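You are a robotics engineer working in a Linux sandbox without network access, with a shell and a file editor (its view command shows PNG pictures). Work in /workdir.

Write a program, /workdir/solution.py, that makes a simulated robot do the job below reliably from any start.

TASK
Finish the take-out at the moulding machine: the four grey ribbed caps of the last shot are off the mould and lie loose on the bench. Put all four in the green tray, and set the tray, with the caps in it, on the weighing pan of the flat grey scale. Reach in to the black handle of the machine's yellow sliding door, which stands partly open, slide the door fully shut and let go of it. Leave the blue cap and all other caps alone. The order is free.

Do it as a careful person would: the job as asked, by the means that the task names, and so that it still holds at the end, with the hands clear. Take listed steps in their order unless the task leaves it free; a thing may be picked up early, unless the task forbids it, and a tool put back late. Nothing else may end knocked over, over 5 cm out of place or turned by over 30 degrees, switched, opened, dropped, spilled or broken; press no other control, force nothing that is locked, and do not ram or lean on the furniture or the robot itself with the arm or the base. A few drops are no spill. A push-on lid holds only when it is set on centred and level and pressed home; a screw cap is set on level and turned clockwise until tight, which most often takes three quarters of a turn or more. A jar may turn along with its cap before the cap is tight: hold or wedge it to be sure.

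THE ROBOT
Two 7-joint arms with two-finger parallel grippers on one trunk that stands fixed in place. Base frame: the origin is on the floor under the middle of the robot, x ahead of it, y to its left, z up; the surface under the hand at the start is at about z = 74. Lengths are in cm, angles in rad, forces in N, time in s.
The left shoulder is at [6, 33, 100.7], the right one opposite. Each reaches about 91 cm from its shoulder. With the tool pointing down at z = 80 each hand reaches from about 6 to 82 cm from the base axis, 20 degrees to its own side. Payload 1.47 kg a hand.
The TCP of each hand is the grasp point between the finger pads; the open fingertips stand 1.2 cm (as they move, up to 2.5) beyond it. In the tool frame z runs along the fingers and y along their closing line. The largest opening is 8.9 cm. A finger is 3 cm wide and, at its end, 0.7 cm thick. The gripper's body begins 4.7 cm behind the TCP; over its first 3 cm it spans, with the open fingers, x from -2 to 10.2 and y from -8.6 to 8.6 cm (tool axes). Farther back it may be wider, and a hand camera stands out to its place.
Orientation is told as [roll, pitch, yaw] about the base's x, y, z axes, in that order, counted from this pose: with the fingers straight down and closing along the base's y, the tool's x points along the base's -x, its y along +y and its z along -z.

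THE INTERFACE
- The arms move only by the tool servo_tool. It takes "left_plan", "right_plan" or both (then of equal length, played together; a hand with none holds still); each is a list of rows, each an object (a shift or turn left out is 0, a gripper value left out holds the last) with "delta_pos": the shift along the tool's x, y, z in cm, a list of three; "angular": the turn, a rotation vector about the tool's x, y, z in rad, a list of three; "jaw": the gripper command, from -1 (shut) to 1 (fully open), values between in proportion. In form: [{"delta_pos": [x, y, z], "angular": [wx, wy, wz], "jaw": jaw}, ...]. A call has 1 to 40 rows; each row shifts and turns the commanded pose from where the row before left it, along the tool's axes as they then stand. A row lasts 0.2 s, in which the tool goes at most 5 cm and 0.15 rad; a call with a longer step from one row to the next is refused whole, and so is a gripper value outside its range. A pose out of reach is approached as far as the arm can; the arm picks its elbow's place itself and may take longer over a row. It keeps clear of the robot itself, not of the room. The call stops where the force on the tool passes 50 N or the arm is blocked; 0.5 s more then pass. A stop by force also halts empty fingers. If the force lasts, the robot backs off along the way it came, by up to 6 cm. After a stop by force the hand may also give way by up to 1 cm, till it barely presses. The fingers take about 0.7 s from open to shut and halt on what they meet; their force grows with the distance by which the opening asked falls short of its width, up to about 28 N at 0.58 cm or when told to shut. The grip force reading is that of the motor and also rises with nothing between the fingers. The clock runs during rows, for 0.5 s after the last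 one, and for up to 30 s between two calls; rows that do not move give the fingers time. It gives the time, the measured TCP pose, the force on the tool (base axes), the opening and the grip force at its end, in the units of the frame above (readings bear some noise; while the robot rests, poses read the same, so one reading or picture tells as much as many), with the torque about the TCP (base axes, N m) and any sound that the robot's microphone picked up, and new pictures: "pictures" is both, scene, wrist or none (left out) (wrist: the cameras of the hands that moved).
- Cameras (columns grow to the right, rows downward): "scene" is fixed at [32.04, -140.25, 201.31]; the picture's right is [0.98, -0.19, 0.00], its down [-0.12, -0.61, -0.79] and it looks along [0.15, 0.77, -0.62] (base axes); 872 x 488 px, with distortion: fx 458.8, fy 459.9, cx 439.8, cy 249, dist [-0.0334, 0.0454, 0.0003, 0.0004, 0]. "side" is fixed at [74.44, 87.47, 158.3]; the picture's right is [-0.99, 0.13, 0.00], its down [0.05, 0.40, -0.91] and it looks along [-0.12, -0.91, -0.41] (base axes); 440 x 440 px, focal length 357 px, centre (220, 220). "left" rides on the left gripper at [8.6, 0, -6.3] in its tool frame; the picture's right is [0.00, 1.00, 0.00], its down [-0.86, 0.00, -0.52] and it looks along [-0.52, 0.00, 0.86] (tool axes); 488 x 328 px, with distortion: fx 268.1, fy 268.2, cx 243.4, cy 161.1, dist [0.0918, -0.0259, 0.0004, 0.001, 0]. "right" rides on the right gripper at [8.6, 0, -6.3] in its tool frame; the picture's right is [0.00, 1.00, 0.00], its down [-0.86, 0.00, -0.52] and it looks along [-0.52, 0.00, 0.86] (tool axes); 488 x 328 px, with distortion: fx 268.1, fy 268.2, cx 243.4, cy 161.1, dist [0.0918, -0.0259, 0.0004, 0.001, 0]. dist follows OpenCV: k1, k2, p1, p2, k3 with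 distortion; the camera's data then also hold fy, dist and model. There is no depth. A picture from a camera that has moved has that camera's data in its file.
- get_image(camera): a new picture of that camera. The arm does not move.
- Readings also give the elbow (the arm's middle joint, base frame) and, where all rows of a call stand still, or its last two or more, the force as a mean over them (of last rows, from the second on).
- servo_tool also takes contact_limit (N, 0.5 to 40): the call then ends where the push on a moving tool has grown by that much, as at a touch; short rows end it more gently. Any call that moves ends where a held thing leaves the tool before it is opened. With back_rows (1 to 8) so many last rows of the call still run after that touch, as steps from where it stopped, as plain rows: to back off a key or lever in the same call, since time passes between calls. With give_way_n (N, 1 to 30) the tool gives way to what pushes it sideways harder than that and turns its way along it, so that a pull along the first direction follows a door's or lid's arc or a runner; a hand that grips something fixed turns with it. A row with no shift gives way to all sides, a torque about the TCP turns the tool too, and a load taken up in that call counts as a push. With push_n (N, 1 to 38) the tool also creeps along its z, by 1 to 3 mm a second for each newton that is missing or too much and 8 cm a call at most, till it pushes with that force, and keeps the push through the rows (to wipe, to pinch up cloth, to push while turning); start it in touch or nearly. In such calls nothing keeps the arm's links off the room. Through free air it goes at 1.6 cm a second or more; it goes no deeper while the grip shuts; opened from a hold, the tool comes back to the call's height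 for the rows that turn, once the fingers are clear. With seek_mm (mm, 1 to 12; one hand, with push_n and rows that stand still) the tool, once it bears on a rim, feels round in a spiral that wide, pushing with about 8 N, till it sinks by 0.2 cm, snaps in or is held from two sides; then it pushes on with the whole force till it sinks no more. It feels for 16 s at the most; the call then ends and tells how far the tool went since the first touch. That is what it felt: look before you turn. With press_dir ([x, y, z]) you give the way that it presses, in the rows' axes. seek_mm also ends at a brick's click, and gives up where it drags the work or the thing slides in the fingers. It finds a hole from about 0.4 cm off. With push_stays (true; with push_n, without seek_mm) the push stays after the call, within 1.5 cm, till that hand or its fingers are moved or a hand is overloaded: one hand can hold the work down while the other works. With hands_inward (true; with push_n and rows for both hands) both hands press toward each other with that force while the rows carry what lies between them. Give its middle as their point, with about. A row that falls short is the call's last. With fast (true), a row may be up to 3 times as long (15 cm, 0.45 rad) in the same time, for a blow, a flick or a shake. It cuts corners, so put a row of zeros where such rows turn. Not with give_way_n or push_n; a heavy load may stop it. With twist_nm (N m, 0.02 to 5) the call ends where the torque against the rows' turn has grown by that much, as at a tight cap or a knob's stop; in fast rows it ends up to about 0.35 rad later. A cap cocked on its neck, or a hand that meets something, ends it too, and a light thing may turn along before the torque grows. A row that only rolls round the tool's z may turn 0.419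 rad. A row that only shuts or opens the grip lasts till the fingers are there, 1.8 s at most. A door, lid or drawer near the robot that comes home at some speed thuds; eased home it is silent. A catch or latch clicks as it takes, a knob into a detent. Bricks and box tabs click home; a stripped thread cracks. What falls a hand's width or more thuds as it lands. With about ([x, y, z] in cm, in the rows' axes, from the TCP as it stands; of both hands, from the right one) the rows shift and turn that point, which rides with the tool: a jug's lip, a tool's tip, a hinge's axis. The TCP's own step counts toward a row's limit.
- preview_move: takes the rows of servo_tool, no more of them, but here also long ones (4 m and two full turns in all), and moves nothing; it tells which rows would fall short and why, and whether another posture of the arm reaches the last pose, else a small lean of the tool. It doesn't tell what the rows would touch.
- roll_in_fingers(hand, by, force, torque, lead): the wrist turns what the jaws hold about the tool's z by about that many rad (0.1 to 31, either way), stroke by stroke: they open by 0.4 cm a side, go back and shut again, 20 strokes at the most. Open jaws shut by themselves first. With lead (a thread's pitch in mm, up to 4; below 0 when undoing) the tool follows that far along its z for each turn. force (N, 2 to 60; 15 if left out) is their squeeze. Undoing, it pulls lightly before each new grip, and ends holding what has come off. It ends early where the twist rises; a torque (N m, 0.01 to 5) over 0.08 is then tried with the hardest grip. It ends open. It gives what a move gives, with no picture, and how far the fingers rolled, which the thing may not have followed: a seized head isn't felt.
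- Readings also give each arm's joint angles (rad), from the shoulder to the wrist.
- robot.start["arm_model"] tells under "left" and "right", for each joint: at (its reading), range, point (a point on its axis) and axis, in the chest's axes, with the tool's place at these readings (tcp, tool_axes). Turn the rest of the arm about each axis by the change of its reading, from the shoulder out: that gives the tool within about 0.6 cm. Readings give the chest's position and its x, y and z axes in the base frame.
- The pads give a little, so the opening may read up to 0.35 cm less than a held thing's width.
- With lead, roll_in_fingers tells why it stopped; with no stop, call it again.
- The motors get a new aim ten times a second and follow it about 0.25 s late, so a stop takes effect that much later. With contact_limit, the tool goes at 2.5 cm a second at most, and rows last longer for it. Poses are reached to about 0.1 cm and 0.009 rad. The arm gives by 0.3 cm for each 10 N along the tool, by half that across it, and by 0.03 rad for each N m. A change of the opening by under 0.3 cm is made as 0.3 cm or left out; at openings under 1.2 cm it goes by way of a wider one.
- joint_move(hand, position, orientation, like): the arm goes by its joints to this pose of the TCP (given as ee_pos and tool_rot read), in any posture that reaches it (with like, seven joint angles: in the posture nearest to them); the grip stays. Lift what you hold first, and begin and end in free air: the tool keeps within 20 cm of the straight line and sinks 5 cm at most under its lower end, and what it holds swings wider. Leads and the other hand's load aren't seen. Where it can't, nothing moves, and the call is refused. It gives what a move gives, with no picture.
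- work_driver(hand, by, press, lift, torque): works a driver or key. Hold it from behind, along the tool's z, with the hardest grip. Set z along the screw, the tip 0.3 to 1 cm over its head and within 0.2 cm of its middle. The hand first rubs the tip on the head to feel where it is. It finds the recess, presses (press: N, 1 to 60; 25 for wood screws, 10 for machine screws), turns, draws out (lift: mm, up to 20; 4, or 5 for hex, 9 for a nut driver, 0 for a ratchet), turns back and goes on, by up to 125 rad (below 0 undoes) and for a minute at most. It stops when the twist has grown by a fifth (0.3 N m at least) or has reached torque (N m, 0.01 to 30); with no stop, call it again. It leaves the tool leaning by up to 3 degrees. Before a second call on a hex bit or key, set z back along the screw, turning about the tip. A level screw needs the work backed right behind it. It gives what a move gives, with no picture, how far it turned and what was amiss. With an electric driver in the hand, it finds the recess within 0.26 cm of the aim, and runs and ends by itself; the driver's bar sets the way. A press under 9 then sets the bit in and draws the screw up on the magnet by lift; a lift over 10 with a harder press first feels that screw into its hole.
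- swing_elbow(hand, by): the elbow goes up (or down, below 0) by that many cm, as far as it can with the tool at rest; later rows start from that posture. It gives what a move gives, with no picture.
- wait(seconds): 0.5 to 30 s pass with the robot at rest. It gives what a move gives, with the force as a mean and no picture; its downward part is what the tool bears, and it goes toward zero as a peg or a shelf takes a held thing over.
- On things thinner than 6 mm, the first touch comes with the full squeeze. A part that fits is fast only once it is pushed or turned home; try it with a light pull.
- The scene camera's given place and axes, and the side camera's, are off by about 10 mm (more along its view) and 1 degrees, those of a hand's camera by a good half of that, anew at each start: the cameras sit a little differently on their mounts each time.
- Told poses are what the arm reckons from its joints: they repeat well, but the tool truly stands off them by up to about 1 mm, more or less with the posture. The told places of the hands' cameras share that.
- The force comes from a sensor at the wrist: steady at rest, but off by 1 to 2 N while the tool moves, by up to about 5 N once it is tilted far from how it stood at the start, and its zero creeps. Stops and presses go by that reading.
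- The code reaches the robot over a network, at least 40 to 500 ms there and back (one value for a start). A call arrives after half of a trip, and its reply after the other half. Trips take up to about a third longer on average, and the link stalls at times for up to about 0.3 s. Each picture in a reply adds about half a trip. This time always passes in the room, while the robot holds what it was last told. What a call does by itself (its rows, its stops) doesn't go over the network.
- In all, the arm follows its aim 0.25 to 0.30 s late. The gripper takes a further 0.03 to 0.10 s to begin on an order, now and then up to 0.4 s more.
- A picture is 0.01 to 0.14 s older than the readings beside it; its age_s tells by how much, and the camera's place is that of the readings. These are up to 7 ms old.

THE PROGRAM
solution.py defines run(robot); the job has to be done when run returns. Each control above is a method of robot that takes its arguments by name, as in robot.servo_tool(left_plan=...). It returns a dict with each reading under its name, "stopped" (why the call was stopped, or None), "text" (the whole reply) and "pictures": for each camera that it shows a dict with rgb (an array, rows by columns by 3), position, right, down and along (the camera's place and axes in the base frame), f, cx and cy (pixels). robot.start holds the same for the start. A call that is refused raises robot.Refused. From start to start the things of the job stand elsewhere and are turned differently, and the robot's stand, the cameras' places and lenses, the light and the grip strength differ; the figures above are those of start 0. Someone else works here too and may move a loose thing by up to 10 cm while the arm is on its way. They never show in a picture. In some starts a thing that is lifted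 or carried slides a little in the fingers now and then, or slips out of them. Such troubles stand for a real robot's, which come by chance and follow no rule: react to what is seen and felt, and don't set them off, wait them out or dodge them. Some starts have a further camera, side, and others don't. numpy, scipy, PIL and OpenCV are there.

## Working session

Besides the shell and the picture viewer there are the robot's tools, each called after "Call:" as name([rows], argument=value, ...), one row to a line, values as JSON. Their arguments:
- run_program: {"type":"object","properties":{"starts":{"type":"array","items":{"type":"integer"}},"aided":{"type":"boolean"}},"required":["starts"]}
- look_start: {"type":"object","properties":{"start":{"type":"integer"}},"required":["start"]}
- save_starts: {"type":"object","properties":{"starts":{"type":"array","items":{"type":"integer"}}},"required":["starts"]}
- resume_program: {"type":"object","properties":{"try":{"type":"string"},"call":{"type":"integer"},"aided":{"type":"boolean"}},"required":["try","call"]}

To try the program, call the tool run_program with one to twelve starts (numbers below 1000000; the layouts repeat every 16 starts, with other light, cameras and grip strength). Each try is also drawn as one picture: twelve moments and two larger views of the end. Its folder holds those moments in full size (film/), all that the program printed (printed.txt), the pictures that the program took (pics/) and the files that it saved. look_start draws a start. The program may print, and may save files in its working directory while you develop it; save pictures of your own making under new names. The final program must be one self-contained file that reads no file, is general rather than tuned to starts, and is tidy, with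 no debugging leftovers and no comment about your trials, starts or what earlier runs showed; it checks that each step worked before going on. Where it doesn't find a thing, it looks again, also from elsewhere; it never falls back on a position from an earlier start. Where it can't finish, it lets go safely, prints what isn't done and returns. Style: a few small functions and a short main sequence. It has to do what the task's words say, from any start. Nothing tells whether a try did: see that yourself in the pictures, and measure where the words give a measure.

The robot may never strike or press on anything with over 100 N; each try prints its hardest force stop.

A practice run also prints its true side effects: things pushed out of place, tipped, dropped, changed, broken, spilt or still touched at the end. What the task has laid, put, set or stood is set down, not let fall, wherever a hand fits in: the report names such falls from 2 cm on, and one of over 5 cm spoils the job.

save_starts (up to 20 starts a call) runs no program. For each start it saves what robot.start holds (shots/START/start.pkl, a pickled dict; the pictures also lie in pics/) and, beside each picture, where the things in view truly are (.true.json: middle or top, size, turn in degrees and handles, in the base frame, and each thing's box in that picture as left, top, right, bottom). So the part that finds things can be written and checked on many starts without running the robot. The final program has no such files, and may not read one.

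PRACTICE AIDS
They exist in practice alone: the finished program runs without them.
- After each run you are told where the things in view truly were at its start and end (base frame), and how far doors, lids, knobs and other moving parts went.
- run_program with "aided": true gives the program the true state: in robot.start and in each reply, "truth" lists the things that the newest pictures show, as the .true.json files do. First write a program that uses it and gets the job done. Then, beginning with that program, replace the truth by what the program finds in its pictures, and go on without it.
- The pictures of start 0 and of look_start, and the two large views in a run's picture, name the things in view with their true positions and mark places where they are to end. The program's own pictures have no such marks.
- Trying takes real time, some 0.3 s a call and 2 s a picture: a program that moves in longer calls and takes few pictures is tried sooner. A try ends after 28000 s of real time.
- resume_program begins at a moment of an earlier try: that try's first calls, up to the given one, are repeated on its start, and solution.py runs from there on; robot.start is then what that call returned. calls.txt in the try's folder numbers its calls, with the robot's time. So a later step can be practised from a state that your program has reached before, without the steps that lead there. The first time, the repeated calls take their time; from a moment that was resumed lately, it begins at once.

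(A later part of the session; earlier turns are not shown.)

View /workdir/runs/034_start855/film.png

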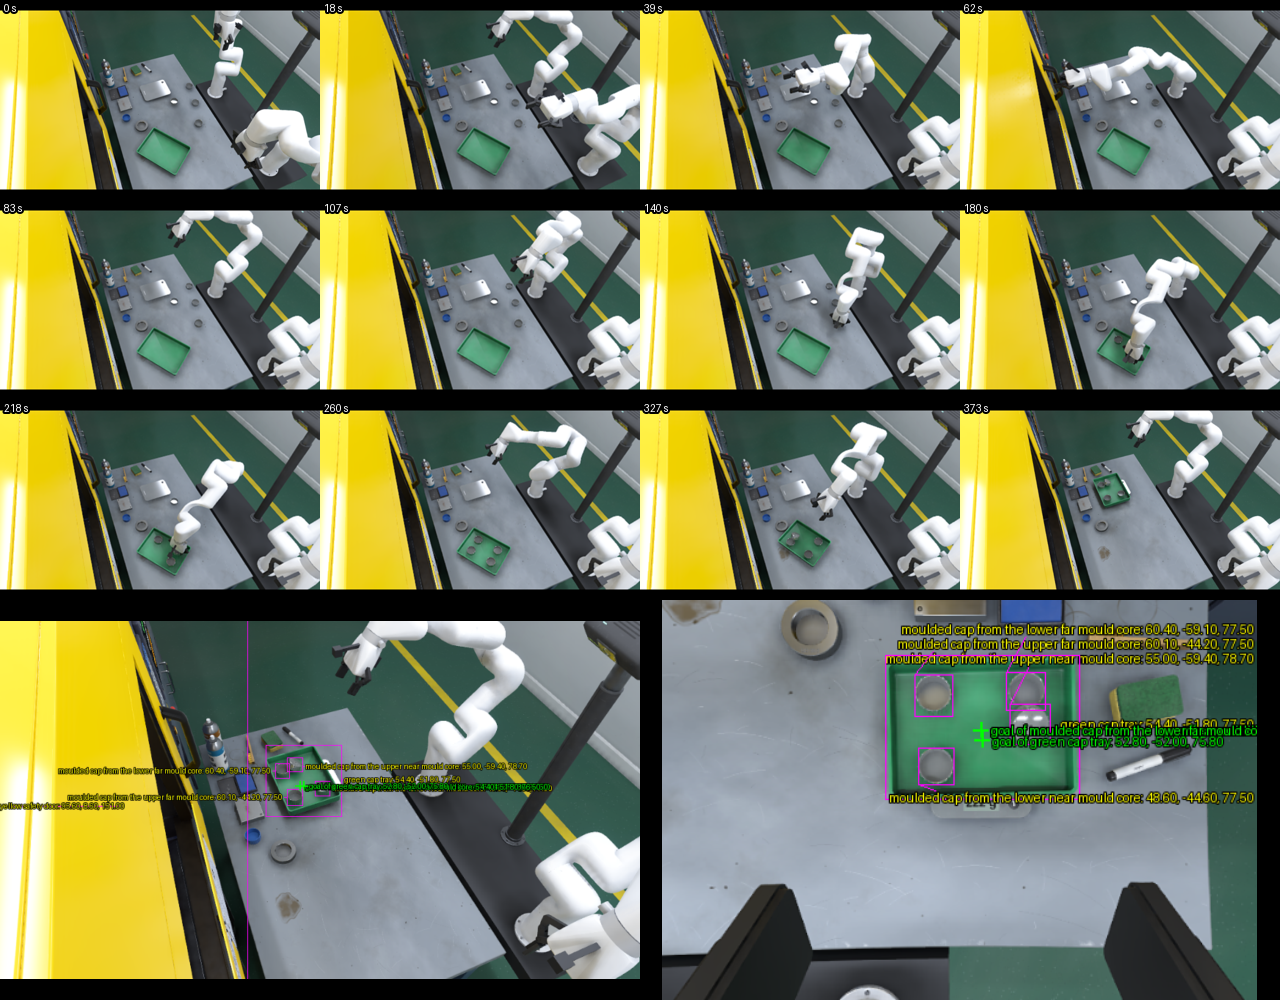

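```bash
cd /workdir && ls runs/034_start855 runs/034_start855/pics | head -80; cut -c1-220 runs/034_start855/calls.txt | sed -n 135,215p; cat runs/034_start855/printed.txt
```

```text
runs/034_start855:
calls.txt
film
film.png
pics
printed.txt
solution.py

runs/034_start855/pics:
000_left.json
000_left.png
000_right.json
000_right.png
000_scene.json
000_scene.png
000_side.json
000_side.png
009_left.json
009_left.png
013_left.json
013_left.png
016_left.json
016_left.png
023_right.json
023_right.png
028_right.json
028_right.png
030_right.json
030_right.png
035_right.json
035_right.png
037_right.json
037_right.png
053_right.json
053_right.png
055_right.json
055_right.png
062_left.json
062_left.png
065_left.json
065_left.png
070_left.json
070_left.png
072_left.json
072_left.png
079_right.json
079_right.png
081_right.json
081_right.png
086_right.json
086_right.png
088_right.json
088_right.png
092_right.json
092_right.png
097_right.json
097_right.png
110_right.json
110_right.png
118_right.json
118_right.png
132_right.json
132_right.png
136_right.json
136_right.png
149_right.json
149_right.png
154_right.json
154_right.png
166_right.json
166_right.png
170_right.json
170_right.png
173_right.json
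173_right.png
177_right.json
177_right.png
190_left.json
190_left.png
193_left.json
135 255.3 s wait
136 256.4 s servo_tool
137 256.5 s get_image
138 260.4 s joint_move
139 261.4 s wait
140 261.5 s get_image
141 265.9 s joint_move
142 267.0 s wait
143 267.1 s get_image
144 267.9 s preview_move
145 269.3 s servo_tool
146 272.1 s servo_tool
147 272.2 s get_image
148 273.2 s servo_tool
149 277.2 s servo_tool
150 278.4 s servo_tool
151 280.7 s servo_tool
152 281.7 s servo_tool
153 283.1 s servo_tool
154 286.0 s joint_move
155 287.1 s wait
156 289.0 s joint_move
157 290.1 s wait
158 291.6 s servo_tool
159 291.7 s get_image
160 293.4 s servo_tool
161 293.4 s get_image
162 295.6 s joint_move
163 296.7 s wait
164 298.1 s servo_tool
165 298.2 s get_image
166 299.7 s servo_tool
167 299.8 s get_image
168 301.9 s joint_move
169 303.0 s wait
170 304.3 s joint_move
171 305.4 s wait
172 306.4 s servo_tool
173 306.5 s get_image
174 308.2 s servo_tool
175 308.3 s get_image
176 310.5 s joint_move
177 311.6 s wait
178 313.0 s servo_tool
179 313.1 s get_image
180 314.6 s servo_tool
181 314.7 s get_image
182 326.1 s joint_move
183 327.2 s wait
184 327.3 s get_image
185 331.3 s joint_move
186 332.4 s wait
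187 332.4 s get_image
188 336.5 s joint_move
189 337.6 s wait
190 337.7 s get_image
191 338.5 s preview_move
192 340.0 s servo_tool
193 343.0 s servo_tool
194 343.1 s get_image
195 344.0 s servo_tool
196 348.1 s servo_tool
197 349.3 s servo_tool
198 355.1 s servo_tool
199 357.8 s servo_tool
200 358.8 s servo_tool
201 360.5 s servo_tool
202 363.8 s joint_move
203 364.9 s wait
204 366.4 s servo_tool
205 366.4 s get_image
206 368.8 s joint_move
207 369.9 s wait
208 370.0 s get_image
209 372.3 s joint_move
210 373.4 s wait
clear_bench: stopped in row 9 (right hand): the held thing left the tool; the commanded pose is now the measured one
```

```bash
cd /workdir && ls runs/034_start855/pics/*.png | tail -32; python3 - <<'E'
from PIL import Image, ImageDraw
import glob
fs=sorted(glob.glob('runs/034_start855/pics/*_right.png'))
fs=[f for f in fs if int(f.split('/')[-1][:3])>=149][-16:]
W,H=488,328
im=Image.new('RGB',(W*4,H*4))
for k,f in enumerate(fs):
    p=Image.open(f).convert('RGB'); d=ImageDraw.Draw(p); d.text((5,5),f.split('/')[-1],fill=(255,255,0))
    im.paste(p,(W*(k%4),H*(k//4)))
im.save('/tmp/m855.png')
E
```

```text
runs/034_start855/pics/070_left.png
runs/034_start855/pics/072_left.png
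runs/034_start855/pics/079_right.png
runs/034_start855/pics/081_right.png
runs/034_start855/pics/086_right.png
runs/034_start855/pics/088_right.png
runs/034_start855/pics/092_right.png
runs/034_start855/pics/097_right.png
runs/034_start855/pics/110_right.png
runs/034_start855/pics/118_right.png
runs/034_start855/pics/132_right.png
runs/034_start855/pics/136_right.png
runs/034_start855/pics/149_right.png
runs/034_start855/pics/154_right.png
runs/034_start855/pics/166_right.png
runs/034_start855/pics/170_right.png
runs/034_start855/pics/173_right.png
runs/034_start855/pics/177_right.png
runs/034_start855/pics/190_left.png
runs/034_start855/pics/193_left.png
runs/034_start855/pics/197_left.png
runs/034_start855/pics/199_left.png
runs/034_start855/pics/205_right.png
runs/034_start855/pics/207_right.png
runs/034_start855/pics/212_right.png
runs/034_start855/pics/214_right.png
runs/034_start855/pics/218_right.png
runs/034_start855/pics/221_right.png
runs/034_start855/pics/224_right.png
runs/034_start855/pics/228_right.png
runs/034_start855/pics/240_right.png
runs/034_start855/pics/244_right.png
```

View /tmp/m855.png

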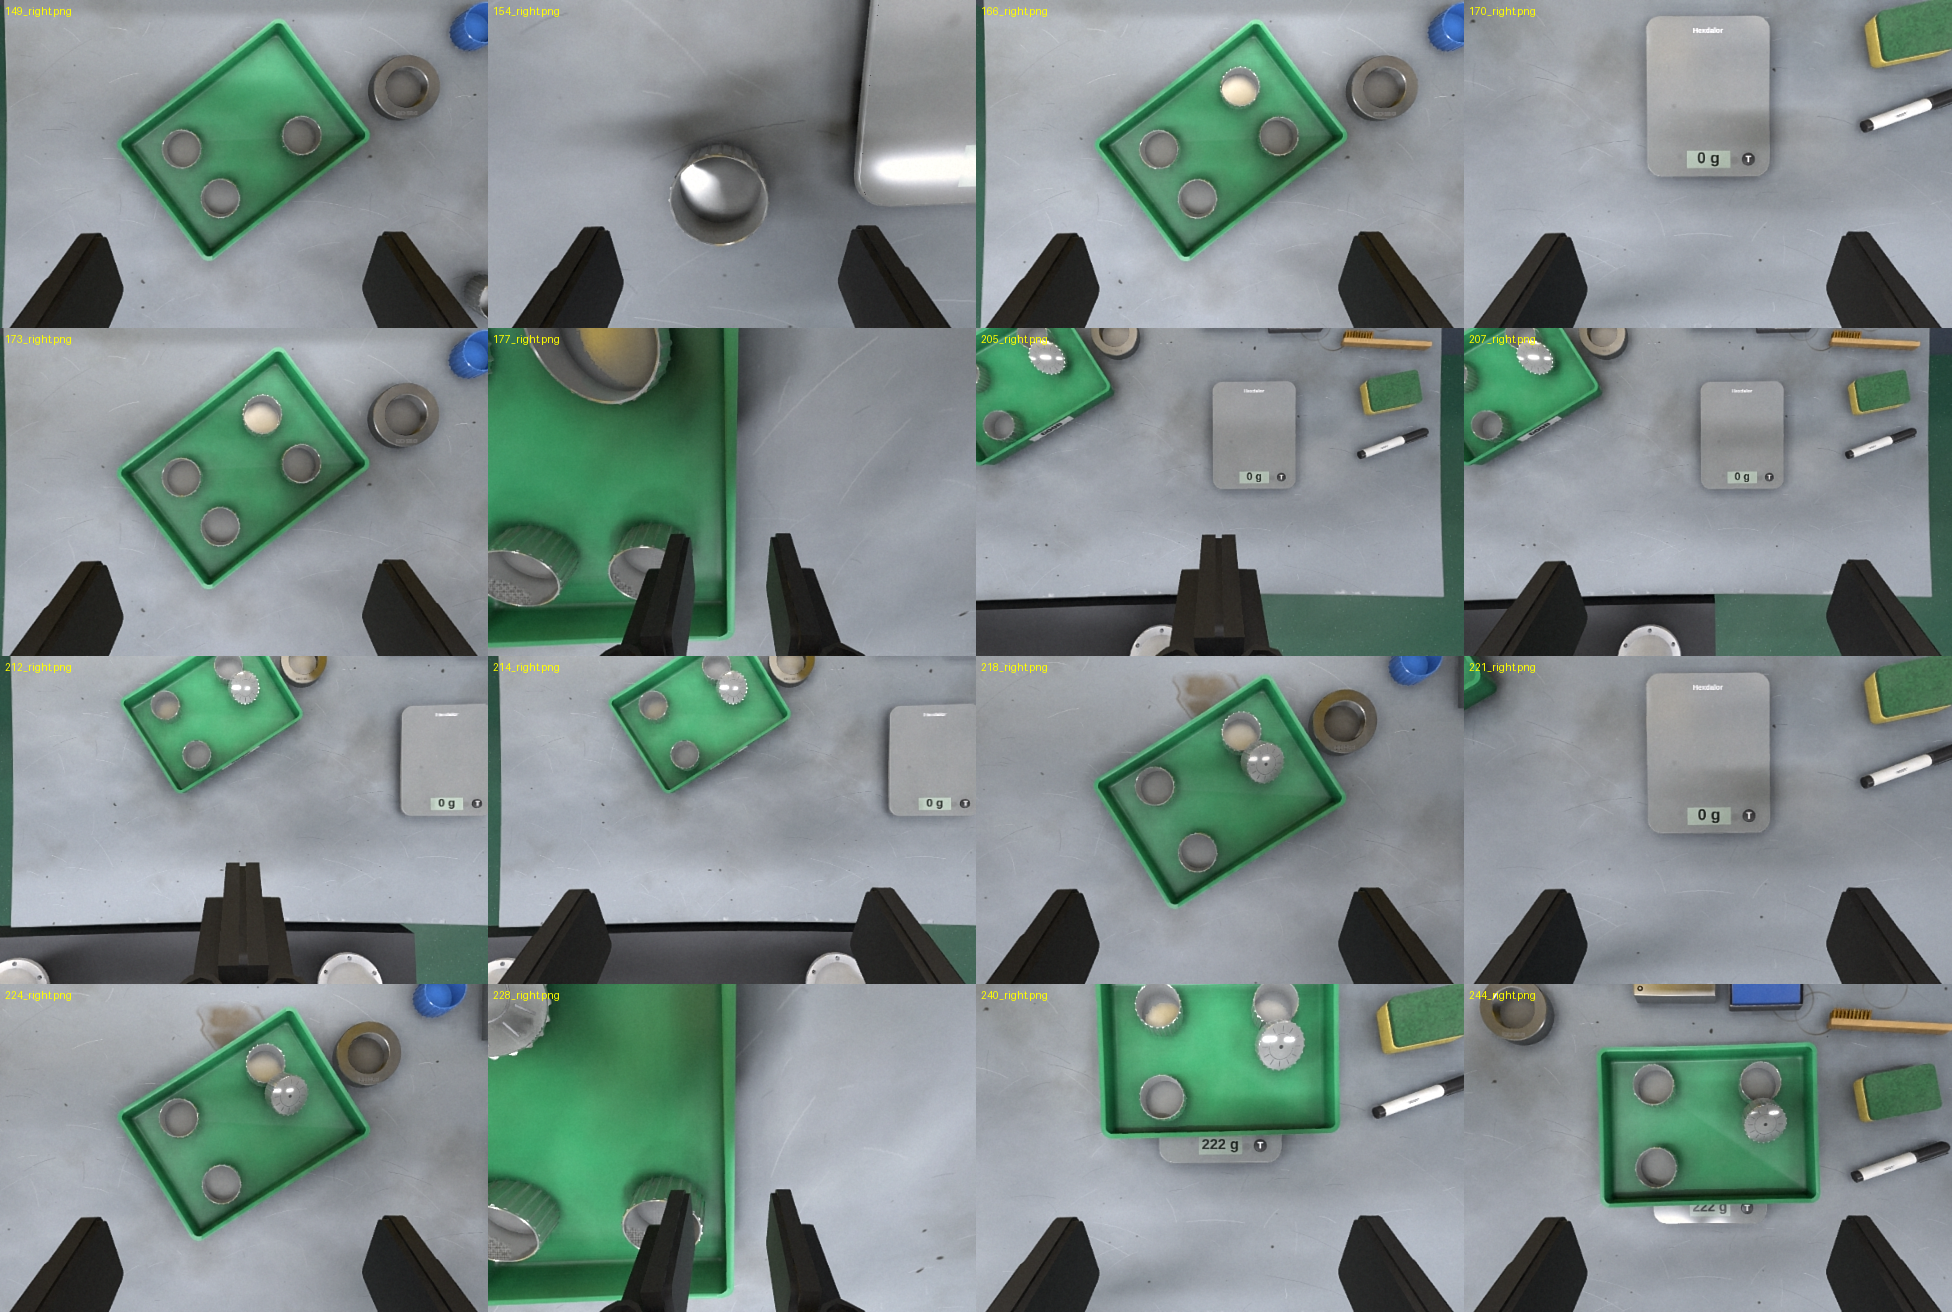

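Call:
run_program(starts=[5008,5009,5010,5011,5016,5017,5018,5019,5020,5021,5022,5023])

```text
start 5008: the program ran to its end; ended at 397 s after 205 calls; force stops 0; side effects: none; picture: runs/035_start5008/film.png
truly, at the start (base frame, cm): moulded cap from the upper near mould core middle [21.4, -24.4, 75.3], turned -103.0 degrees; green cap tray middle [65.3, -9.1, 75.7], turned 171.0 degrees; moulded cap from the upper far mould core middle [33.0, -46.6, 75.3], turned -151.0 degrees; moulded cap from the lower near mould core middle [39.1, -23.7, 75.3], turned 122.0 degrees; moulded cap from the lower far mould core middle [26.8, -63.6, 75.3], turned -29.0 degrees; bench scale pan top [52.8, -57.0, 75.8], turned -90.0 degrees; yellow safety door middle [95.6, 23.6, 151.0], slid to 20.0 (shut 0.0, open 82.0)
truly, at the end (base frame, cm): moulded cap from the upper near mould core middle [49.6, -49.6, 77.5], turned -173.0 degrees; green cap tray middle [54.3, -57.3, 77.5], turned 90.0 degrees; moulded cap from the upper far mould core middle [58.8, -49.2, 77.5], turned -165.0 degrees; moulded cap from the lower near mould core middle [49.6, -64.5, 77.5], turned 63.0 degrees; moulded cap from the lower far mould core middle [58.7, -64.6, 77.5], turned -3.0 degrees; bench scale pan top [52.8, -57.0, 75.8], turned -90.0 degrees; yellow safety door middle [95.6, 3.6, 151.0], slid to -0.0 (shut 0.0, open 82.0)
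truly, parts that move: yellow safety door slides from 0 (shut) to 820 (open) mm: 200 at the start, 0 to 200 on the way, -0 at the end; mould open key slides from 0 (shut) to 2 (open) mm: -0 at the start, -0 to -0 on the way, -0 at the end; nozzle in key slides from 0 (shut) to 2 (open) mm: -0 at the start, -0 to -0 on the way, -0 at the end; semi-auto key slides from 0 (shut) to 2 (open) mm: -0 at the start, -0 to -0 on the way, -0 at the end; lube key slides from 0 (shut) to 2 (open) mm: -0 at the start, -0 to -0 on the way, -0 at the end; cycle start key slides from 0 (shut) to 2 (open) mm: -0 at the start, -0 to -0 on the way, -0 at the end; temperature minus key slides from 0 (shut) to 2 (open) mm: -0 at the start, -0 to -0 on the way, -0 at the end; dose minus key slides from 0 (shut) to 2 (open) mm: -0 at the start, -0 to -0 on the way, -0 at the end
shut_door: the door has not latched

start 5009: the program ran to its end; ended at 365 s after 152 calls; force stops 0; side effects: none; picture: runs/035_start5009/film.png
truly, at the start (base frame, cm): moulded cap from the upper near mould core middle [22.5, 50.4, 75.3], turned 144.0 degrees; green cap tray middle [50.7, 42.2, 75.7], turned 71.0 degrees; moulded cap from the upper far mould core middle [22.4, 29.4, 75.3], turned -68.0 degrees; moulded cap from the lower near mould core middle [51.0, 18.9, 75.3], turned -7.0 degrees; moulded cap from the lower far mould core middle [39.4, -18.4, 75.3], turned -142.0 degrees; bench scale pan top [52.8, 3.0, 75.8], turned -90.0 degrees; yellow safety door middle [95.6, 83.6, 151.0], slid to 20.0 (shut 0.0, open 82.0)
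truly, at the end (base frame, cm): moulded cap from the upper near mould core middle [58.9, -4.6, 77.5], turned 127.0 degrees; green cap tray middle [54.5, 3.2, 77.5], turned 90.0 degrees; moulded cap from the upper far mould core middle [58.9, 10.5, 77.5], turned -27.0 degrees; moulded cap from the lower near mould core middle [50.1, -4.4, 77.5], turned 34.0 degrees; moulded cap from the lower far mould core middle [49.8, 10.6, 77.5], turned -54.0 degrees; bench scale pan top [52.8, 3.0, 75.8], turned -90.0 degrees; yellow safety door middle [95.6, 63.6, 151.0], slid to -0.0 (shut 0.0, open 82.0)
truly, parts that move: yellow safety door slides from 0 (shut) to 820 (open) mm: 200 at the start, -0 to 200 on the way, -0 at the end; mould open key slides from 0 (shut) to 2 (open) mm: -0 at the start, -0 to -0 on the way, -0 at the end; nozzle in key slides from 0 (shut) to 2 (open) mm: -0 at the start, -0 to -0 on the way, -0 at the end; semi-auto key slides from 0 (shut) to 2 (open) mm: -0 at the start, -0 to -0 on the way, -0 at the end; lube key slides from 0 (shut) to 2 (open) mm: -0 at the start, -0 to -0 on the way, -0 at the end; temperature minus key slides from 0 (shut) to 2 (open) mm: -0 at the start, -0 to -0 on the way, -0 at the end; dose minus key slides from 0 (shut) to 2 (open) mm: -0 at the start, -0 to -0 on the way, -0 at the end; speed page key slides from 0 (shut) to 2 (open) mm: -0 at the start, -0 to -0 on the way, -0 at the end

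start 5010: the program ran to its end; ended at 301 s after 155 calls; force stops 0; side effects: none; picture: runs/035_start5010/film.png
truly, at the start (base frame, cm): moulded cap from the upper near mould core middle [33.2, -16.1, 75.3], turned 78.0 degrees; green cap tray middle [49.0, -15.0, 75.7], turned -90.0 degrees; moulded cap from the upper far mould core middle [21.0, -21.1, 75.3], turned -145.0 degrees; moulded cap from the lower near mould core middle [33.9, -36.8, 75.3], turned -90.0 degrees; moulded cap from the lower far mould core middle [21.1, -43.9, 75.3], turned 121.0 degrees; bench scale pan top [52.8, -47.0, 75.8], turned -90.0 degrees; yellow safety door middle [95.6, 33.6, 151.0], slid to 20.0 (shut 0.0, open 82.0)
truly, at the end (base frame, cm): moulded cap from the upper near mould core middle [59.0, -39.9, 77.5], turned 89.0 degrees; green cap tray middle [54.6, -47.1, 77.5], turned -90.0 degrees; moulded cap from the upper far mould core middle [59.3, -54.7, 77.5], turned 158.0 degrees; moulded cap from the lower near mould core middle [50.1, -40.0, 77.5], turned -45.0 degrees; moulded cap from the lower far mould core middle [50.3, -54.6, 77.5], turned -171.0 degrees; bench scale pan top [52.8, -47.0, 75.8], turned -90.0 degrees; yellow safety door middle [95.6, 13.6, 151.0], slid to -0.0 (shut 0.0, open 82.0)
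truly, parts that move: yellow safety door slides from 0 (shut) to 820 (open) mm: 200 at the start, 0 to 200 on the way, -0 at the end; mould open key slides from 0 (shut) to 2 (open) mm: -0 at the start, -0 to -0 on the way, -0 at the end; nozzle in key slides from 0 (shut) to 2 (open) mm: -0 at the start, -0 to -0 on the way, -0 at the end; semi-auto key slides from 0 (shut) to 2 (open) mm: -0 at the start, -0 to -0 on the way, -0 at the end; lube key slides from 0 (shut) to 2 (open) mm: -0 at the start, -0 to -0 on the way, -0 at the end; cycle start key slides from 0 (shut) to 2 (open) mm: -0 at the start, -0 to -0 on the way, -0 at the end; temperature minus key slides from 0 (shut) to 2 (open) mm: -0 at the start, -0 to -0 on the way, -0 at the end; dose minus key slides from 0 (shut) to 2 (open) mm: -0 at the start, -0 to -0 on the way, -0 at the end

start 5011: the program ran to its end; ended at 331 s after 161 calls; force stops 0; side effects: none; picture: runs/035_start5011/film.png
truly, at the start (base frame, cm): moulded cap from the upper near mould core middle [35.0, 7.5, 75.3], turned -142.0 degrees; green cap tray middle [45.1, -14.4, 75.7], turned 178.0 degrees; moulded cap from the upper far mould core middle [23.0, -15.3, 75.3], turned -94.0 degrees; moulded cap from the lower near mould core middle [47.3, -38.3, 75.3], turned -54.0 degrees; moulded cap from the lower far mould core middle [27.5, -47.7, 75.3], turned -171.0 degrees; bench scale pan top [52.8, -52.0, 75.8], turned -90.0 degrees; yellow safety door middle [95.6, 28.6, 151.0], slid to 20.0 (shut 0.0, open 82.0)
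truly, at the end (base frame, cm): moulded cap from the upper near mould core middle [49.6, -59.7, 77.5], turned 130.0 degrees; green cap tray middle [54.3, -52.5, 77.5], turned 89.0 degrees; moulded cap from the upper far mould core middle [58.7, -59.7, 77.5], turned -170.0 degrees; moulded cap from the lower near mould core middle [49.6, -44.6, 77.5], turned -17.0 degrees; moulded cap from the lower far mould core middle [58.9, -44.5, 77.5], turned -167.0 degrees; bench scale pan top [52.8, -52.0, 75.8], turned -90.0 degrees; yellow safety door middle [95.6, 8.6, 151.0], slid to -0.0 (shut 0.0, open 82.0)
truly, parts that move: yellow safety door slides from 0 (shut) to 820 (open) mm: 200 at the start, -0 to 200 on the way, -0 at the end; mould open key slides from 0 (shut) to 2 (open) mm: -0 at the start, -0 to -0 on the way, -0 at the end; nozzle in key slides from 0 (shut) to 2 (open) mm: -0 at the start, -0 to -0 on the way, -0 at the end; semi-auto key slides from 0 (shut) to 2 (open) mm: -0 at the start, -0 to -0 on the way, -0 at the end; lube key slides from 0 (shut) to 2 (open) mm: -0 at the start, -0 to -0 on the way, -0 at the end; cycle start key slides from 0 (shut) to 2 (open) mm: -0 at the start, -0 to -0 on the way, -0 at the end; temperature minus key slides from 0 (shut) to 2 (open) mm: -0 at the start, -0 to -0 on the way, -0 at the end; dose minus key slides from 0 (shut) to 2 (open) mm: -0 at the start, -0 to -0 on the way, -0 at the end

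start 5016: the program ran to its end; ended at 311 s after 152 calls; force stops 0; side effects: none; picture: runs/035_start5016/film.png
truly, at the start (base frame, cm): moulded cap from the upper near mould core middle [26.6, 48.8, 75.3], turned 161.0 degrees; green cap tray middle [51.4, 40.2, 75.7], turned -105.0 degrees; moulded cap from the upper far mould core middle [23.0, 26.8, 75.3], turned 168.0 degrees; moulded cap from the lower near mould core middle [26.4, 17.1, 75.3], turned -49.0 degrees; moulded cap from the lower far mould core middle [21.4, -11.6, 75.3], turned -102.0 degrees; bench scale pan top [52.8, 3.0, 75.8], turned -90.0 degrees; yellow safety door middle [95.6, 83.6, 151.0], slid to 20.0 (shut 0.0, open 82.0)
truly, at the end (base frame, cm): moulded cap from the upper near mould core middle [58.9, -4.4, 77.5], turned 117.0 degrees; green cap tray middle [54.5, 3.1, 77.5], turned -90.0 degrees; moulded cap from the upper far mould core middle [59.1, 10.9, 77.5], turned -132.0 degrees; moulded cap from the lower near mould core middle [49.9, 10.8, 77.5], turned 23.0 degrees; moulded cap from the lower far mould core middle [50.2, -4.2, 77.5], turned -20.0 degrees; bench scale pan top [52.8, 3.0, 75.8], turned -90.0 degrees; yellow safety door middle [95.6, 63.6, 151.0], slid to 0.0 (shut 0.0, open 82.0)
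truly, parts that move: yellow safety door slides from 0 (shut) to 820 (open) mm: 200 at the start, -0 to 200 on the way, 0 at the end; temp page key slides from 0 (shut) to 2 (open) mm: -0 at the start, -0 to -0 on the way, -0 at the end; emergency stop button slides from 0 (shut) to 6 (open) mm: 0 at the start, 0 to 0 on the way, 0 at the end; count page key slides from 0 (shut) to 2 (open) mm: -0 at the start, -0 to -0 on the way, -0 at the end; power off button slides from 0 (shut) to 3 (open) mm: -0 at the start, -0 to -0 on the way, -0 at the end; slow jog key slides from 0 (shut) to 2 (open) mm: -0 at the start, -0 to -0 on the way, -0 at the end; cool page key slides from 0 (shut) to 2 (open) mm: -0 at the start, -0 to -0 on the way, -0 at the end; air blow key slides from 0 (shut) to 2 (open) mm: -0 at the start, -0 to -0 on the way, -0 at the end

start 5017: the program ran to its end; ended at 303 s after 152 calls; force stops 0; side effects: none; picture: runs/035_start5017/film.png
truly, at the start (base frame, cm): moulded cap from the upper near mould core middle [36.4, 58.4, 75.3], turned -147.0 degrees; green cap tray middle [51.2, 32.8, 75.7], turned -97.0 degrees; moulded cap from the upper far mould core middle [23.5, 47.1, 75.3], turned -12.0 degrees; moulded cap from the lower near mould core middle [22.2, 0.1, 75.3], turned -111.0 degrees; moulded cap from the lower far mould core middle [29.3, 19.2, 75.3], turned -14.0 degrees; bench scale pan top [52.8, 3.0, 75.8], turned -90.0 degrees; yellow safety door middle [95.6, 83.6, 151.0], slid to 20.0 (shut 0.0, open 82.0)
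truly, at the end (base frame, cm): moulded cap from the upper near mould core middle [50.1, -4.5, 77.5], turned 174.0 degrees; green cap tray middle [54.5, 3.1, 77.5], turned -90.0 degrees; moulded cap from the upper far mould core middle [58.8, -4.4, 77.5], turned -51.0 degrees; moulded cap from the lower near mould core middle [50.0, 10.5, 77.5], turned -47.0 degrees; moulded cap from the lower far mould core middle [58.8, 10.6, 77.5], turned 15.0 degrees; bench scale pan top [52.8, 3.0, 75.8], turned -90.0 degrees; yellow safety door middle [95.6, 63.6, 151.0], slid to -0.0 (shut 0.0, open 82.0)
truly, parts that move: yellow safety door slides from 0 (shut) to 820 (open) mm: 200 at the start, -0 to 200 on the way, -0 at the end; mould open key slides from 0 (shut) to 2 (open) mm: -0 at the start, -0 to -0 on the way, -0 at the end; nozzle in key slides from 0 (shut) to 2 (open) mm: -0 at the start, -0 to -0 on the way, -0 at the end; semi-auto key slides from 0 (shut) to 2 (open) mm: -0 at the start, -0 to -0 on the way, -0 at the end; lube key slides from 0 (shut) to 2 (open) mm: -0 at the start, -0 to -0 on the way, -0 at the end; cycle start key slides from 0 (shut) to 2 (open) mm: -0 at the start, -0 to -0 on the way, -0 at the end; temperature minus key slides from 0 (shut) to 2 (open) mm: -0 at the start, -0 to -0 on the way, -0 at the end; dose minus key slides from 0 (shut) to 2 (open) mm: -0 at the start, -0 to -0 on the way, -0 at the end

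start 5018: the program ran to its end; ended at 307 s after 160 calls; force stops 0; side effects: none; picture: runs/035_start5018/film.png
truly, at the start (base frame, cm): moulded cap from the upper near mould core middle [22.3, -6.5, 75.3], turned -33.0 degrees; green cap tray middle [47.9, -5.6, 75.7], turned 93.0 degrees; moulded cap from the upper far mould core middle [26.2, -18.9, 75.3], turned 0.0 degrees; moulded cap from the lower near mould core middle [47.1, -33.1, 75.3], turned 168.0 degrees; moulded cap from the lower far mould core middle [25.7, -48.6, 75.3], turned -146.0 degrees; bench scale pan top [52.8, -47.0, 75.8], turned -90.0 degrees; yellow safety door middle [95.6, 33.6, 151.0], slid to 20.0 (shut 0.0, open 82.0)
truly, at the end (base frame, cm): moulded cap from the upper near mould core middle [59.2, -54.7, 77.5], turned -10.0 degrees; green cap tray middle [54.6, -47.1, 77.5], turned 90.0 degrees; moulded cap from the upper far mould core middle [59.0, -39.7, 77.5], turned -3.0 degrees; moulded cap from the lower near mould core middle [50.2, -54.5, 77.5], turned 130.0 degrees; moulded cap from the lower far mould core middle [50.3, -39.7, 77.5], turned -81.0 degrees; bench scale pan top [52.8, -47.0, 75.8], turned -90.0 degrees; yellow safety door middle [95.6, 13.6, 151.0], slid to -0.0 (shut 0.0, open 82.0)
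truly, parts that move: yellow safety door slides from 0 (shut) to 820 (open) mm: 200 at the start, -0 to 200 on the way, -0 at the end; mould open key slides from 0 (shut) to 2 (open) mm: -0 at the start, -0 to -0 on the way, -0 at the end; nozzle in key slides from 0 (shut) to 2 (open) mm: -0 at the start, -0 to -0 on the way, -0 at the end; semi-auto key slides from 0 (shut) to 2 (open) mm: -0 at the start, -0 to -0 on the way, -0 at the end; lube key slides from 0 (shut) to 2 (open) mm: -0 at the start, -0 to -0 on the way, -0 at the end; cycle start key slides from 0 (shut) to 2 (open) mm: -0 at the start, -0 to -0 on the way, -0 at the end; temperature minus key slides from 0 (shut) to 2 (open) mm: -0 at the start, -0 to -0 on the way, -0 at the end; dose minus key slides from 0 (shut) to 2 (open) mm: -0 at the start, -0 to -0 on the way, -0 at the end

start 5019: the program ran to its end; ended at 328 s after 152 calls; force stops 0; side effects: none; picture: runs/035_start5019/film.png
truly, at the start (base frame, cm): moulded cap from the upper near mould core middle [31.1, 61.6, 75.3], turned 54.0 degrees; green cap tray middle [52.8, 45.1, 75.7], turned -88.0 degrees; moulded cap from the upper far mould core middle [26.9, 29.6, 75.3], turned -50.0 degrees; moulded cap from the lower near mould core middle [29.4, -6.3, 75.3], turned 85.0 degrees; moulded cap from the lower far mould core middle [47.6, -11.0, 75.3], turned 26.0 degrees; bench scale pan top [52.8, 3.0, 75.8], turned -90.0 degrees; yellow safety door middle [95.6, 83.6, 151.0], slid to 20.0 (shut 0.0, open 82.0)
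truly, at the end (base frame, cm): moulded cap from the upper near mould core middle [50.0, -4.3, 77.5], turned 6.0 degrees; green cap tray middle [54.5, 3.1, 77.5], turned -90.0 degrees; moulded cap from the upper far mould core middle [58.9, -4.3, 77.5], turned -41.0 degrees; moulded cap from the lower near mould core middle [59.1, 10.7, 77.5], turned 173.0 degrees; moulded cap from the lower far mould core middle [49.9, 10.7, 77.5], turned 113.0 degrees; bench scale pan top [52.8, 3.0, 75.8], turned -90.0 degrees; yellow safety door middle [95.6, 63.6, 151.0], slid to 0.0 (shut 0.0, open 82.0)
truly, parts that move: yellow safety door slides from 0 (shut) to 820 (open) mm: 200 at the start, 0 to 200 on the way, 0 at the end; mould open key slides from 0 (shut) to 2 (open) mm: -0 at the start, -0 to -0 on the way, -0 at the end; nozzle in key slides from 0 (shut) to 2 (open) mm: -0 at the start, -0 to -0 on the way, -0 at the end; semi-auto key slides from 0 (shut) to 2 (open) mm: -0 at the start, -0 to -0 on the way, -0 at the end; lube key slides from 0 (shut) to 2 (open) mm: -0 at the start, -0 to -0 on the way, -0 at the end; cycle start key slides from 0 (shut) to 2 (open) mm: -0 at the start, -0 to -0 on the way, -0 at the end; temperature minus key slides from 0 (shut) to 2 (open) mm: -0 at the start, -0 to -0 on the way, -0 at the end; dose minus key slides from 0 (shut) to 2 (open) mm: -0 at the start, -0 to -0 on the way, -0 at the end

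start 5020: the program ran to its end; ended at 315 s after 160 calls; force stops 0; side effects: none; picture: runs/035_start5020/film.png
truly, at the start (base frame, cm): moulded cap from the upper near mould core middle [27.8, -5.2, 75.3], turned -80.0 degrees; green cap tray middle [54.8, -2.2, 75.7], turned -52.0 degrees; moulded cap from the upper far mould core middle [43.5, -25.6, 75.3], turned -97.0 degrees; moulded cap from the lower near mould core middle [28.1, -41.6, 75.3], turned 98.0 degrees; moulded cap from the lower far mould core middle [39.5, -70.8, 75.3], turned -104.0 degrees; bench scale pan top [52.8, -57.0, 75.8], turned -90.0 degrees; yellow safety door middle [95.6, 23.6, 151.0], slid to 20.0 (shut 0.0, open 82.0)
truly, at the end (base frame, cm): moulded cap from the upper near mould core middle [58.4, -65.0, 77.5], turned -166.0 degrees; green cap tray middle [54.4, -57.2, 77.5], turned -92.0 degrees; moulded cap from the upper far mould core middle [50.1, -49.5, 77.5], turned -102.0 degrees; moulded cap from the lower near mould core middle [59.1, -50.0, 77.5], turned 127.0 degrees; moulded cap from the lower far mould core middle [49.6, -64.6, 77.5], turned -64.0 degrees; bench scale pan top [52.8, -57.0, 75.8], turned -90.0 degrees; yellow safety door middle [95.6, 3.6, 151.0], slid to -0.0 (shut 0.0, open 82.0)
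truly, parts that move: yellow safety door slides from 0 (shut) to 820 (open) mm: 200 at the start, -0 to 200 on the way, -0 at the end; cycle start key slides from 0 (shut) to 2 (open) mm: -0 at the start, -0 to -0 on the way, -0 at the end; temp page key slides from 0 (shut) to 2 (open) mm: -0 at the start, -0 to -0 on the way, -0 at the end; emergency stop button slides from 0 (shut) to 6 (open) mm: 0 at the start, 0 to 0 on the way, 0 at the end; power off button slides from 0 (shut) to 3 (open) mm: -0 at the start, -0 to -0 on the way, -0 at the end; ejector retract key slides from 0 (shut) to 2 (open) mm: -0 at the start, -0 to -0 on the way, -0 at the end; slow jog key slides from 0 (shut) to 2 (open) mm: -0 at the start, -0 to -0 on the way, -0 at the end; motor key slides from 0 (shut) to 2 (open) mm: -0 at the start, -0 to -0 on the way, -0 at the end

start 5021: the program ran to its end; ended at 334 s after 156 calls; force stops 0; side effects: none; picture: runs/035_start5021/film.png
truly, at the start (base frame, cm): moulded cap from the upper near mould core middle [37.6, 13.2, 75.3], turned 35.0 degrees; green cap tray middle [49.0, -15.0, 75.7], turned -90.0 degrees; moulded cap from the upper far mould core middle [29.3, -15.7, 75.3], turned 29.0 degrees; moulded cap from the lower near mould core middle [21.6, -28.2, 75.3], turned -87.0 degrees; moulded cap from the lower far mould core middle [29.5, -53.9, 75.3], turned 172.0 degrees; bench scale pan top [52.8, -47.0, 75.8], turned -90.0 degrees; yellow safety door middle [95.6, 33.6, 151.0], slid to 20.0 (shut 0.0, open 82.0)
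truly, at the end (base frame, cm): moulded cap from the upper near mould core middle [50.5, -54.8, 77.5], turned 10.0 degrees; green cap tray middle [54.9, -47.0, 77.5], turned -90.0 degrees; moulded cap from the upper far mould core middle [59.6, -39.7, 77.5], turned 29.0 degrees; moulded cap from the lower near mould core middle [59.5, -54.8, 77.5], turned -122.0 degrees; moulded cap from the lower far mould core middle [50.7, -39.8, 77.5], turned -119.0 degrees; bench scale pan top [52.8, -47.0, 75.8], turned -90.0 degrees; yellow safety door middle [95.6, 13.6, 151.0], slid to -0.0 (shut 0.0, open 82.0)
truly, parts that move: yellow safety door slides from 0 (shut) to 820 (open) mm: 200 at the start, -0 to 200 on the way, -0 at the end; mould open key slides from 0 (shut) to 2 (open) mm: -0 at the start, -0 to -0 on the way, -0 at the end; nozzle in key slides from 0 (shut) to 2 (open) mm: -0 at the start, -0 to -0 on the way, -0 at the end; semi-auto key slides from 0 (shut) to 2 (open) mm: -0 at the start, -0 to -0 on the way, -0 at the end; lube key slides from 0 (shut) to 2 (open) mm: -0 at the start, -0 to -0 on the way, -0 at the end; cycle start key slides from 0 (shut) to 2 (open) mm: -0 at the start, -0 to -0 on the way, -0 at the end; temperature minus key slides from 0 (shut) to 2 (open) mm: -0 at the start, -0 to -0 on the way, -0 at the end; dose minus key slides from 0 (shut) to 2 (open) mm: -0 at the start, -0 to -0 on the way, -0 at the end

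start 5022: the program ran to its end; ended at 334 s after 160 calls; force stops 0; side effects: none; picture: runs/035_start5022/film.png
truly, at the start (base frame, cm): moulded cap from the upper near mould core middle [29.7, 5.6, 75.3], turned -139.0 degrees; green cap tray middle [49.4, -15.3, 75.7], turned 75.0 degrees; moulded cap from the upper far mould core middle [25.0, -5.6, 75.3], turned -83.0 degrees; moulded cap from the lower near mould core middle [41.7, -38.4, 75.3], turned 102.0 degrees; moulded cap from the lower far mould core middle [25.1, -51.9, 75.3], turned -71.0 degrees; bench scale pan top [52.8, -52.0, 75.8], turned -90.0 degrees; yellow safety door middle [95.6, 28.6, 151.0], slid to 20.0 (shut 0.0, open 82.0)
truly, at the end (base frame, cm): moulded cap from the upper near mould core middle [50.1, -59.5, 77.5], turned -157.0 degrees; green cap tray middle [54.4, -51.8, 77.5], turned 91.0 degrees; moulded cap from the upper far mould core middle [59.2, -59.2, 77.5], turned -103.0 degrees; moulded cap from the lower near mould core middle [50.1, -44.4, 77.5], turned -177.0 degrees; moulded cap from the lower far mould core middle [57.7, -45.3, 77.5], turned 10.0 degrees; bench scale pan top [52.8, -52.0, 75.8], turned -90.0 degrees; yellow safety door middle [95.6, 8.6, 151.0], slid to -0.0 (shut 0.0, open 82.0)
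truly, parts that move: yellow safety door slides from 0 (shut) to 820 (open) mm: 200 at the start, -0 to 200 on the way, -0 at the end; mould open key slides from 0 (shut) to 2 (open) mm: -0 at the start, -0 to -0 on the way, -0 at the end; nozzle in key slides from 0 (shut) to 2 (open) mm: -0 at the start, -0 to -0 on the way, -0 at the end; semi-auto key slides from 0 (shut) to 2 (open) mm: -0 at the start, -0 to -0 on the way, -0 at the end; lube key slides from 0 (shut) to 2 (open) mm: -0 at the start, -0 to -0 on the way, -0 at the end; cycle start key slides from 0 (shut) to 2 (open) mm: -0 at the start, -0 to -0 on the way, -0 at the end; temperature minus key slides from 0 (shut) to 2 (open) mm: -0 at the start, -0 to -0 on the way, -0 at the end; dose minus key slides from 0 (shut) to 2 (open) mm: -0 at the start, -0 to -0 on the way, -0 at the end

start 5023: the program ran to its end; ended at 358 s after 152 calls; force stops 0; side effects: none; picture: runs/035_start5023/film.png
truly, at the start (base frame, cm): moulded cap from the upper near mould core middle [22.5, 43.5, 75.3], turned -6.0 degrees; green cap tray middle [44.2, 34.5, 75.7], turned -75.0 degrees; moulded cap from the upper far mould core middle [24.5, 29.8, 75.3], turned 120.0 degrees; moulded cap from the lower near mould core middle [20.6, 16.5, 75.3], turned -81.0 degrees; moulded cap from the lower far mould core middle [25.1, -12.6, 75.3], turned 103.0 degrees; bench scale pan top [52.8, 3.0, 75.8], turned -90.0 degrees; yellow safety door middle [95.6, 83.6, 151.0], slid to 20.0 (shut 0.0, open 82.0)
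truly, at the end (base frame, cm): moulded cap from the upper near mould core middle [49.9, -4.5, 77.5], turned -33.0 degrees; green cap tray middle [54.7, 3.0, 77.5], turned -90.0 degrees; moulded cap from the upper far mould core middle [59.1, -4.5, 77.5], turned 104.0 degrees; moulded cap from the lower near mould core middle [50.1, 10.4, 77.5], turned 7.0 degrees; moulded cap from the lower far mould core middle [59.0, 10.6, 77.5], turned 134.0 degrees; bench scale pan top [52.8, 3.0, 75.8], turned -90.0 degrees; yellow safety door middle [95.6, 63.6, 151.0], slid to 0.0 (shut 0.0, open 82.0)
truly, parts that move: yellow safety door slides from 0 (shut) to 820 (open) mm: 200 at the start, -0 to 200 on the way, 0 at the end; mould open key slides from 0 (shut) to 2 (open) mm: -0 at the start, -0 to -0 on the way, -0 at the end; nozzle in key slides from 0 (shut) to 2 (open) mm: -0 at the start, -0 to -0 on the way, -0 at the end; lube key slides from 0 (shut) to 2 (open) mm: -0 at the start, -0 to -0 on the way, -0 at the end; cycle start key slides from 0 (shut) to 2 (open) mm: -0 at the start, -0 to -0 on the way, -0 at the end; temperature minus key slides from 0 (shut) to 2 (open) mm: -0 at the start, -0 to -0 on the way, -0 at the end; dose minus key slides from 0 (shut) to 2 (open) mm: -0 at the start, -0 to -0 on the way, -0 at the end; speed page key slides from 0 (shut) to 2 (open) mm: -0 at the start, -0 to -0 on the way, -0 at the end
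```

```bash
cd /workdir && sed -n 1,90p runs/035_start5008/calls.txt | cut -c1-200 | paste -sd'|' | fold -w 220; echo; sed -n 1,50p runs/034_start848/calls.txt | cut -c1-200 | paste -sd'|' | fold -w 220; ls runs/035_start5008/pics/*.png | head -40 | xargs -n1 basename | paste -sd' '; python3 - <<'E'
import json,glob
for f in sorted(glob.glob('runs/035_start5008/pics/*.json'))[:30]:
    d=json.load(open(f)); print(f.split('/')[-1], [round(x,1) for x in d.get('position',[])])
E
```

```text
1 4.2 s joint_move|2 5.3 s wait|3 8.6 s joint_move|4 9.7 s wait|5 12.6 s joint_move|6 13.7 s wait|7 13.9 s get_image|8 17.8 s joint_move|9 18.9 s wait|10 19.1 s get_image|11 20.5 s joint_move|12 21.7 s wait|13 21.8 s get
_image|14 24.7 s joint_move|15 25.8 s wait|16 28.9 s joint_move|17 30.0 s wait|18 30.1 s get_image|19 33.1 s joint_move|20 34.2 s wait|21 35.7 s servo_tool|22 35.8 s get_image|23 37.4 s servo_tool|24 37.6 s get_image|25 
41.4 s joint_move|26 42.5 s wait|27 43.4 s servo_tool|28 43.5 s get_image|29 44.9 s servo_tool|30 45.0 s get_image|31 48.8 s joint_move|32 49.9 s wait|33 51.0 s servo_tool|34 55.2 s servo_tool|35 57.0 s servo_tool|36 68.
2 s servo_tool|37 77.7 s servo_tool|38 80.5 s servo_tool|39 82.4 s servo_tool|40 83.7 s servo_tool|41 85.0 s servo_tool|42 86.3 s servo_tool|43 87.6 s servo_tool|44 89.7 s servo_tool|45 95.3 s servo_tool|46 99.4 s joint_
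move|47 100.5 s wait|48 103.3 s joint_move|49 104.4 s wait|50 104.5 s get_image|51 108.5 s joint_move|52 109.7 s wait|53 109.8 s get_image|54 112.4 s joint_move|55 113.5 s wait|56 116.3 s joint_move|57 117.5 s wait|58 11
7.6 s get_image|59 119.1 s joint_move|60 120.2 s wait|61 120.3 s get_image|62 122.9 s joint_move|63 124.1 s wait|64 124.2 s get_image|65 126.7 s joint_move|66 127.9 s wait|67 129.3 s servo_tool|68 129.5 s get_image|69 13
1.0 s servo_tool|70 131.1 s get_image|71 134.4 s joint_move|72 135.5 s wait|73 136.3 s servo_tool|74 136.5 s get_image|75 138.2 s servo_tool|76 138.3 s get_image|77 141.3 s joint_move|78 142.5 s wait|79 143.5 s servo_too
l|80 148.0 s servo_tool|81 149.5 s servo_tool|82 153.4 s servo_tool|83 154.7 s servo_tool|84 160.4 s servo_tool|85 162.0 s servo_tool|86 162.1 s get_image|87 163.7 s servo_tool|88 163.8 s get_image|89 166.9 s joint_move|
90 168.1 s wait

1 3.5 s joint_move|2 4.8 s wait|3 8.2 s joint_move|4 9.4 s wait|5 12.5 s joint_move|6 13.8 s wait|7 14.1 s get_image|8 18.3 s joint_move|9 19.6 s wait|10 19.9 s get_image|11 21.6 s joint_move|12 22.9 s wait|13 23.2 s get
_image|14 26.4 s joint_move|15 27.7 s wait|16 30.8 s joint_move|17 32.0 s wait|18 32.3 s get_image|19 35.6 s joint_move|20 36.9 s wait|21 38.5 s servo_tool|22 38.9 s get_image|23 40.9 s servo_tool|24 41.1 s get_image|25 
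45.1 s joint_move|26 46.4 s wait|27 47.5 s servo_tool|28 47.8 s get_image|29 49.5 s servo_tool|30 49.8 s get_image|31 52.2 s joint_move|32 53.5 s wait|33 54.9 s servo_tool|34 59.5 s servo_tool|35 61.2 s servo_tool|36 70.
0 s servo_tool|37 78.7 s servo_tool|38 80.9 s servo_tool|39 87.0 s servo_tool|40 88.8 s servo_tool|41 89.1 s get_image|42 91.0 s servo_tool|43 91.3 s get_image|44 95.4 s joint_move|45 96.7 s wait|46 97.7 s joint_move|47 
99.0 s wait|48 100.7 s servo_tool|49 101.0 s get_image|50 102.8 s servo_tool
000_left.png 000_right.png 000_scene.png 000_side.png 009_left.png 013_left.png 016_left.png 023_right.png 028_right.png 030_right.png 035_right.png 037_right.png 065_left.png 069_left.png 075_right.png 078_right.png 082_right.png 086_right.png 089_right.png 094_right.png 096_right.png 109_right.png 111_right.png 118_left.png 120_left.png 124_left.png 127_left.png 133_right.png 135_right.png 140_right.png 142_right.png 146_right.png 150_right.png 163_right.png 168_right.png 180_right.png 185_right.png 197_right.png 201_right.png 214_right.png
000_left.json [24.1, 33.0, 129.2]
000_right.json [8.8, -26.8, 139.5]
000_scene.json [41.8, 52.1, 207.5]
000_side.json [53.0, -128.1, 150.5]
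009_left.json [43.7, 34.0, 143.6]
013_left.json [43.6, 18.0, 143.6]
016_left.json [43.7, 2.0, 143.6]
023_right.json [43.7, -14.0, 143.6]
028_right.json [43.0, -48.0, 132.1]
030_right.json [43.0, -48.0, 132.1]
035_right.json [64.9, -18.9, 137.7]
037_right.json [64.9, -31.0, 137.6]
065_left.json [43.7, 30.0, 143.6]
069_left.json [43.7, 14.0, 143.6]
075_right.json [43.7, -2.0, 143.6]
078_right.json [43.7, -17.9, 143.7]
082_right.json [43.7, -33.9, 143.6]
086_right.json [43.0, -48.0, 132.1]
089_right.json [43.0, -48.0, 132.1]
094_right.json [62.0, -35.6, 137.7]
096_right.json [62.0, -47.6, 137.7]
109_right.json [62.3, -37.8, 137.7]
111_right.json [62.3, -50.0, 137.6]
118_left.json [43.0, 48.0, 132.0]
120_left.json [43.0, 48.0, 132.0]
124_left.json [43.1, 15.0, 132.0]
127_left.json [43.0, 14.9, 132.0]
133_right.json [43.0, -48.0, 132.1]
135_right.json [43.0, -48.0, 132.1]
140_right.json [43.0, -15.0, 132.1]
```

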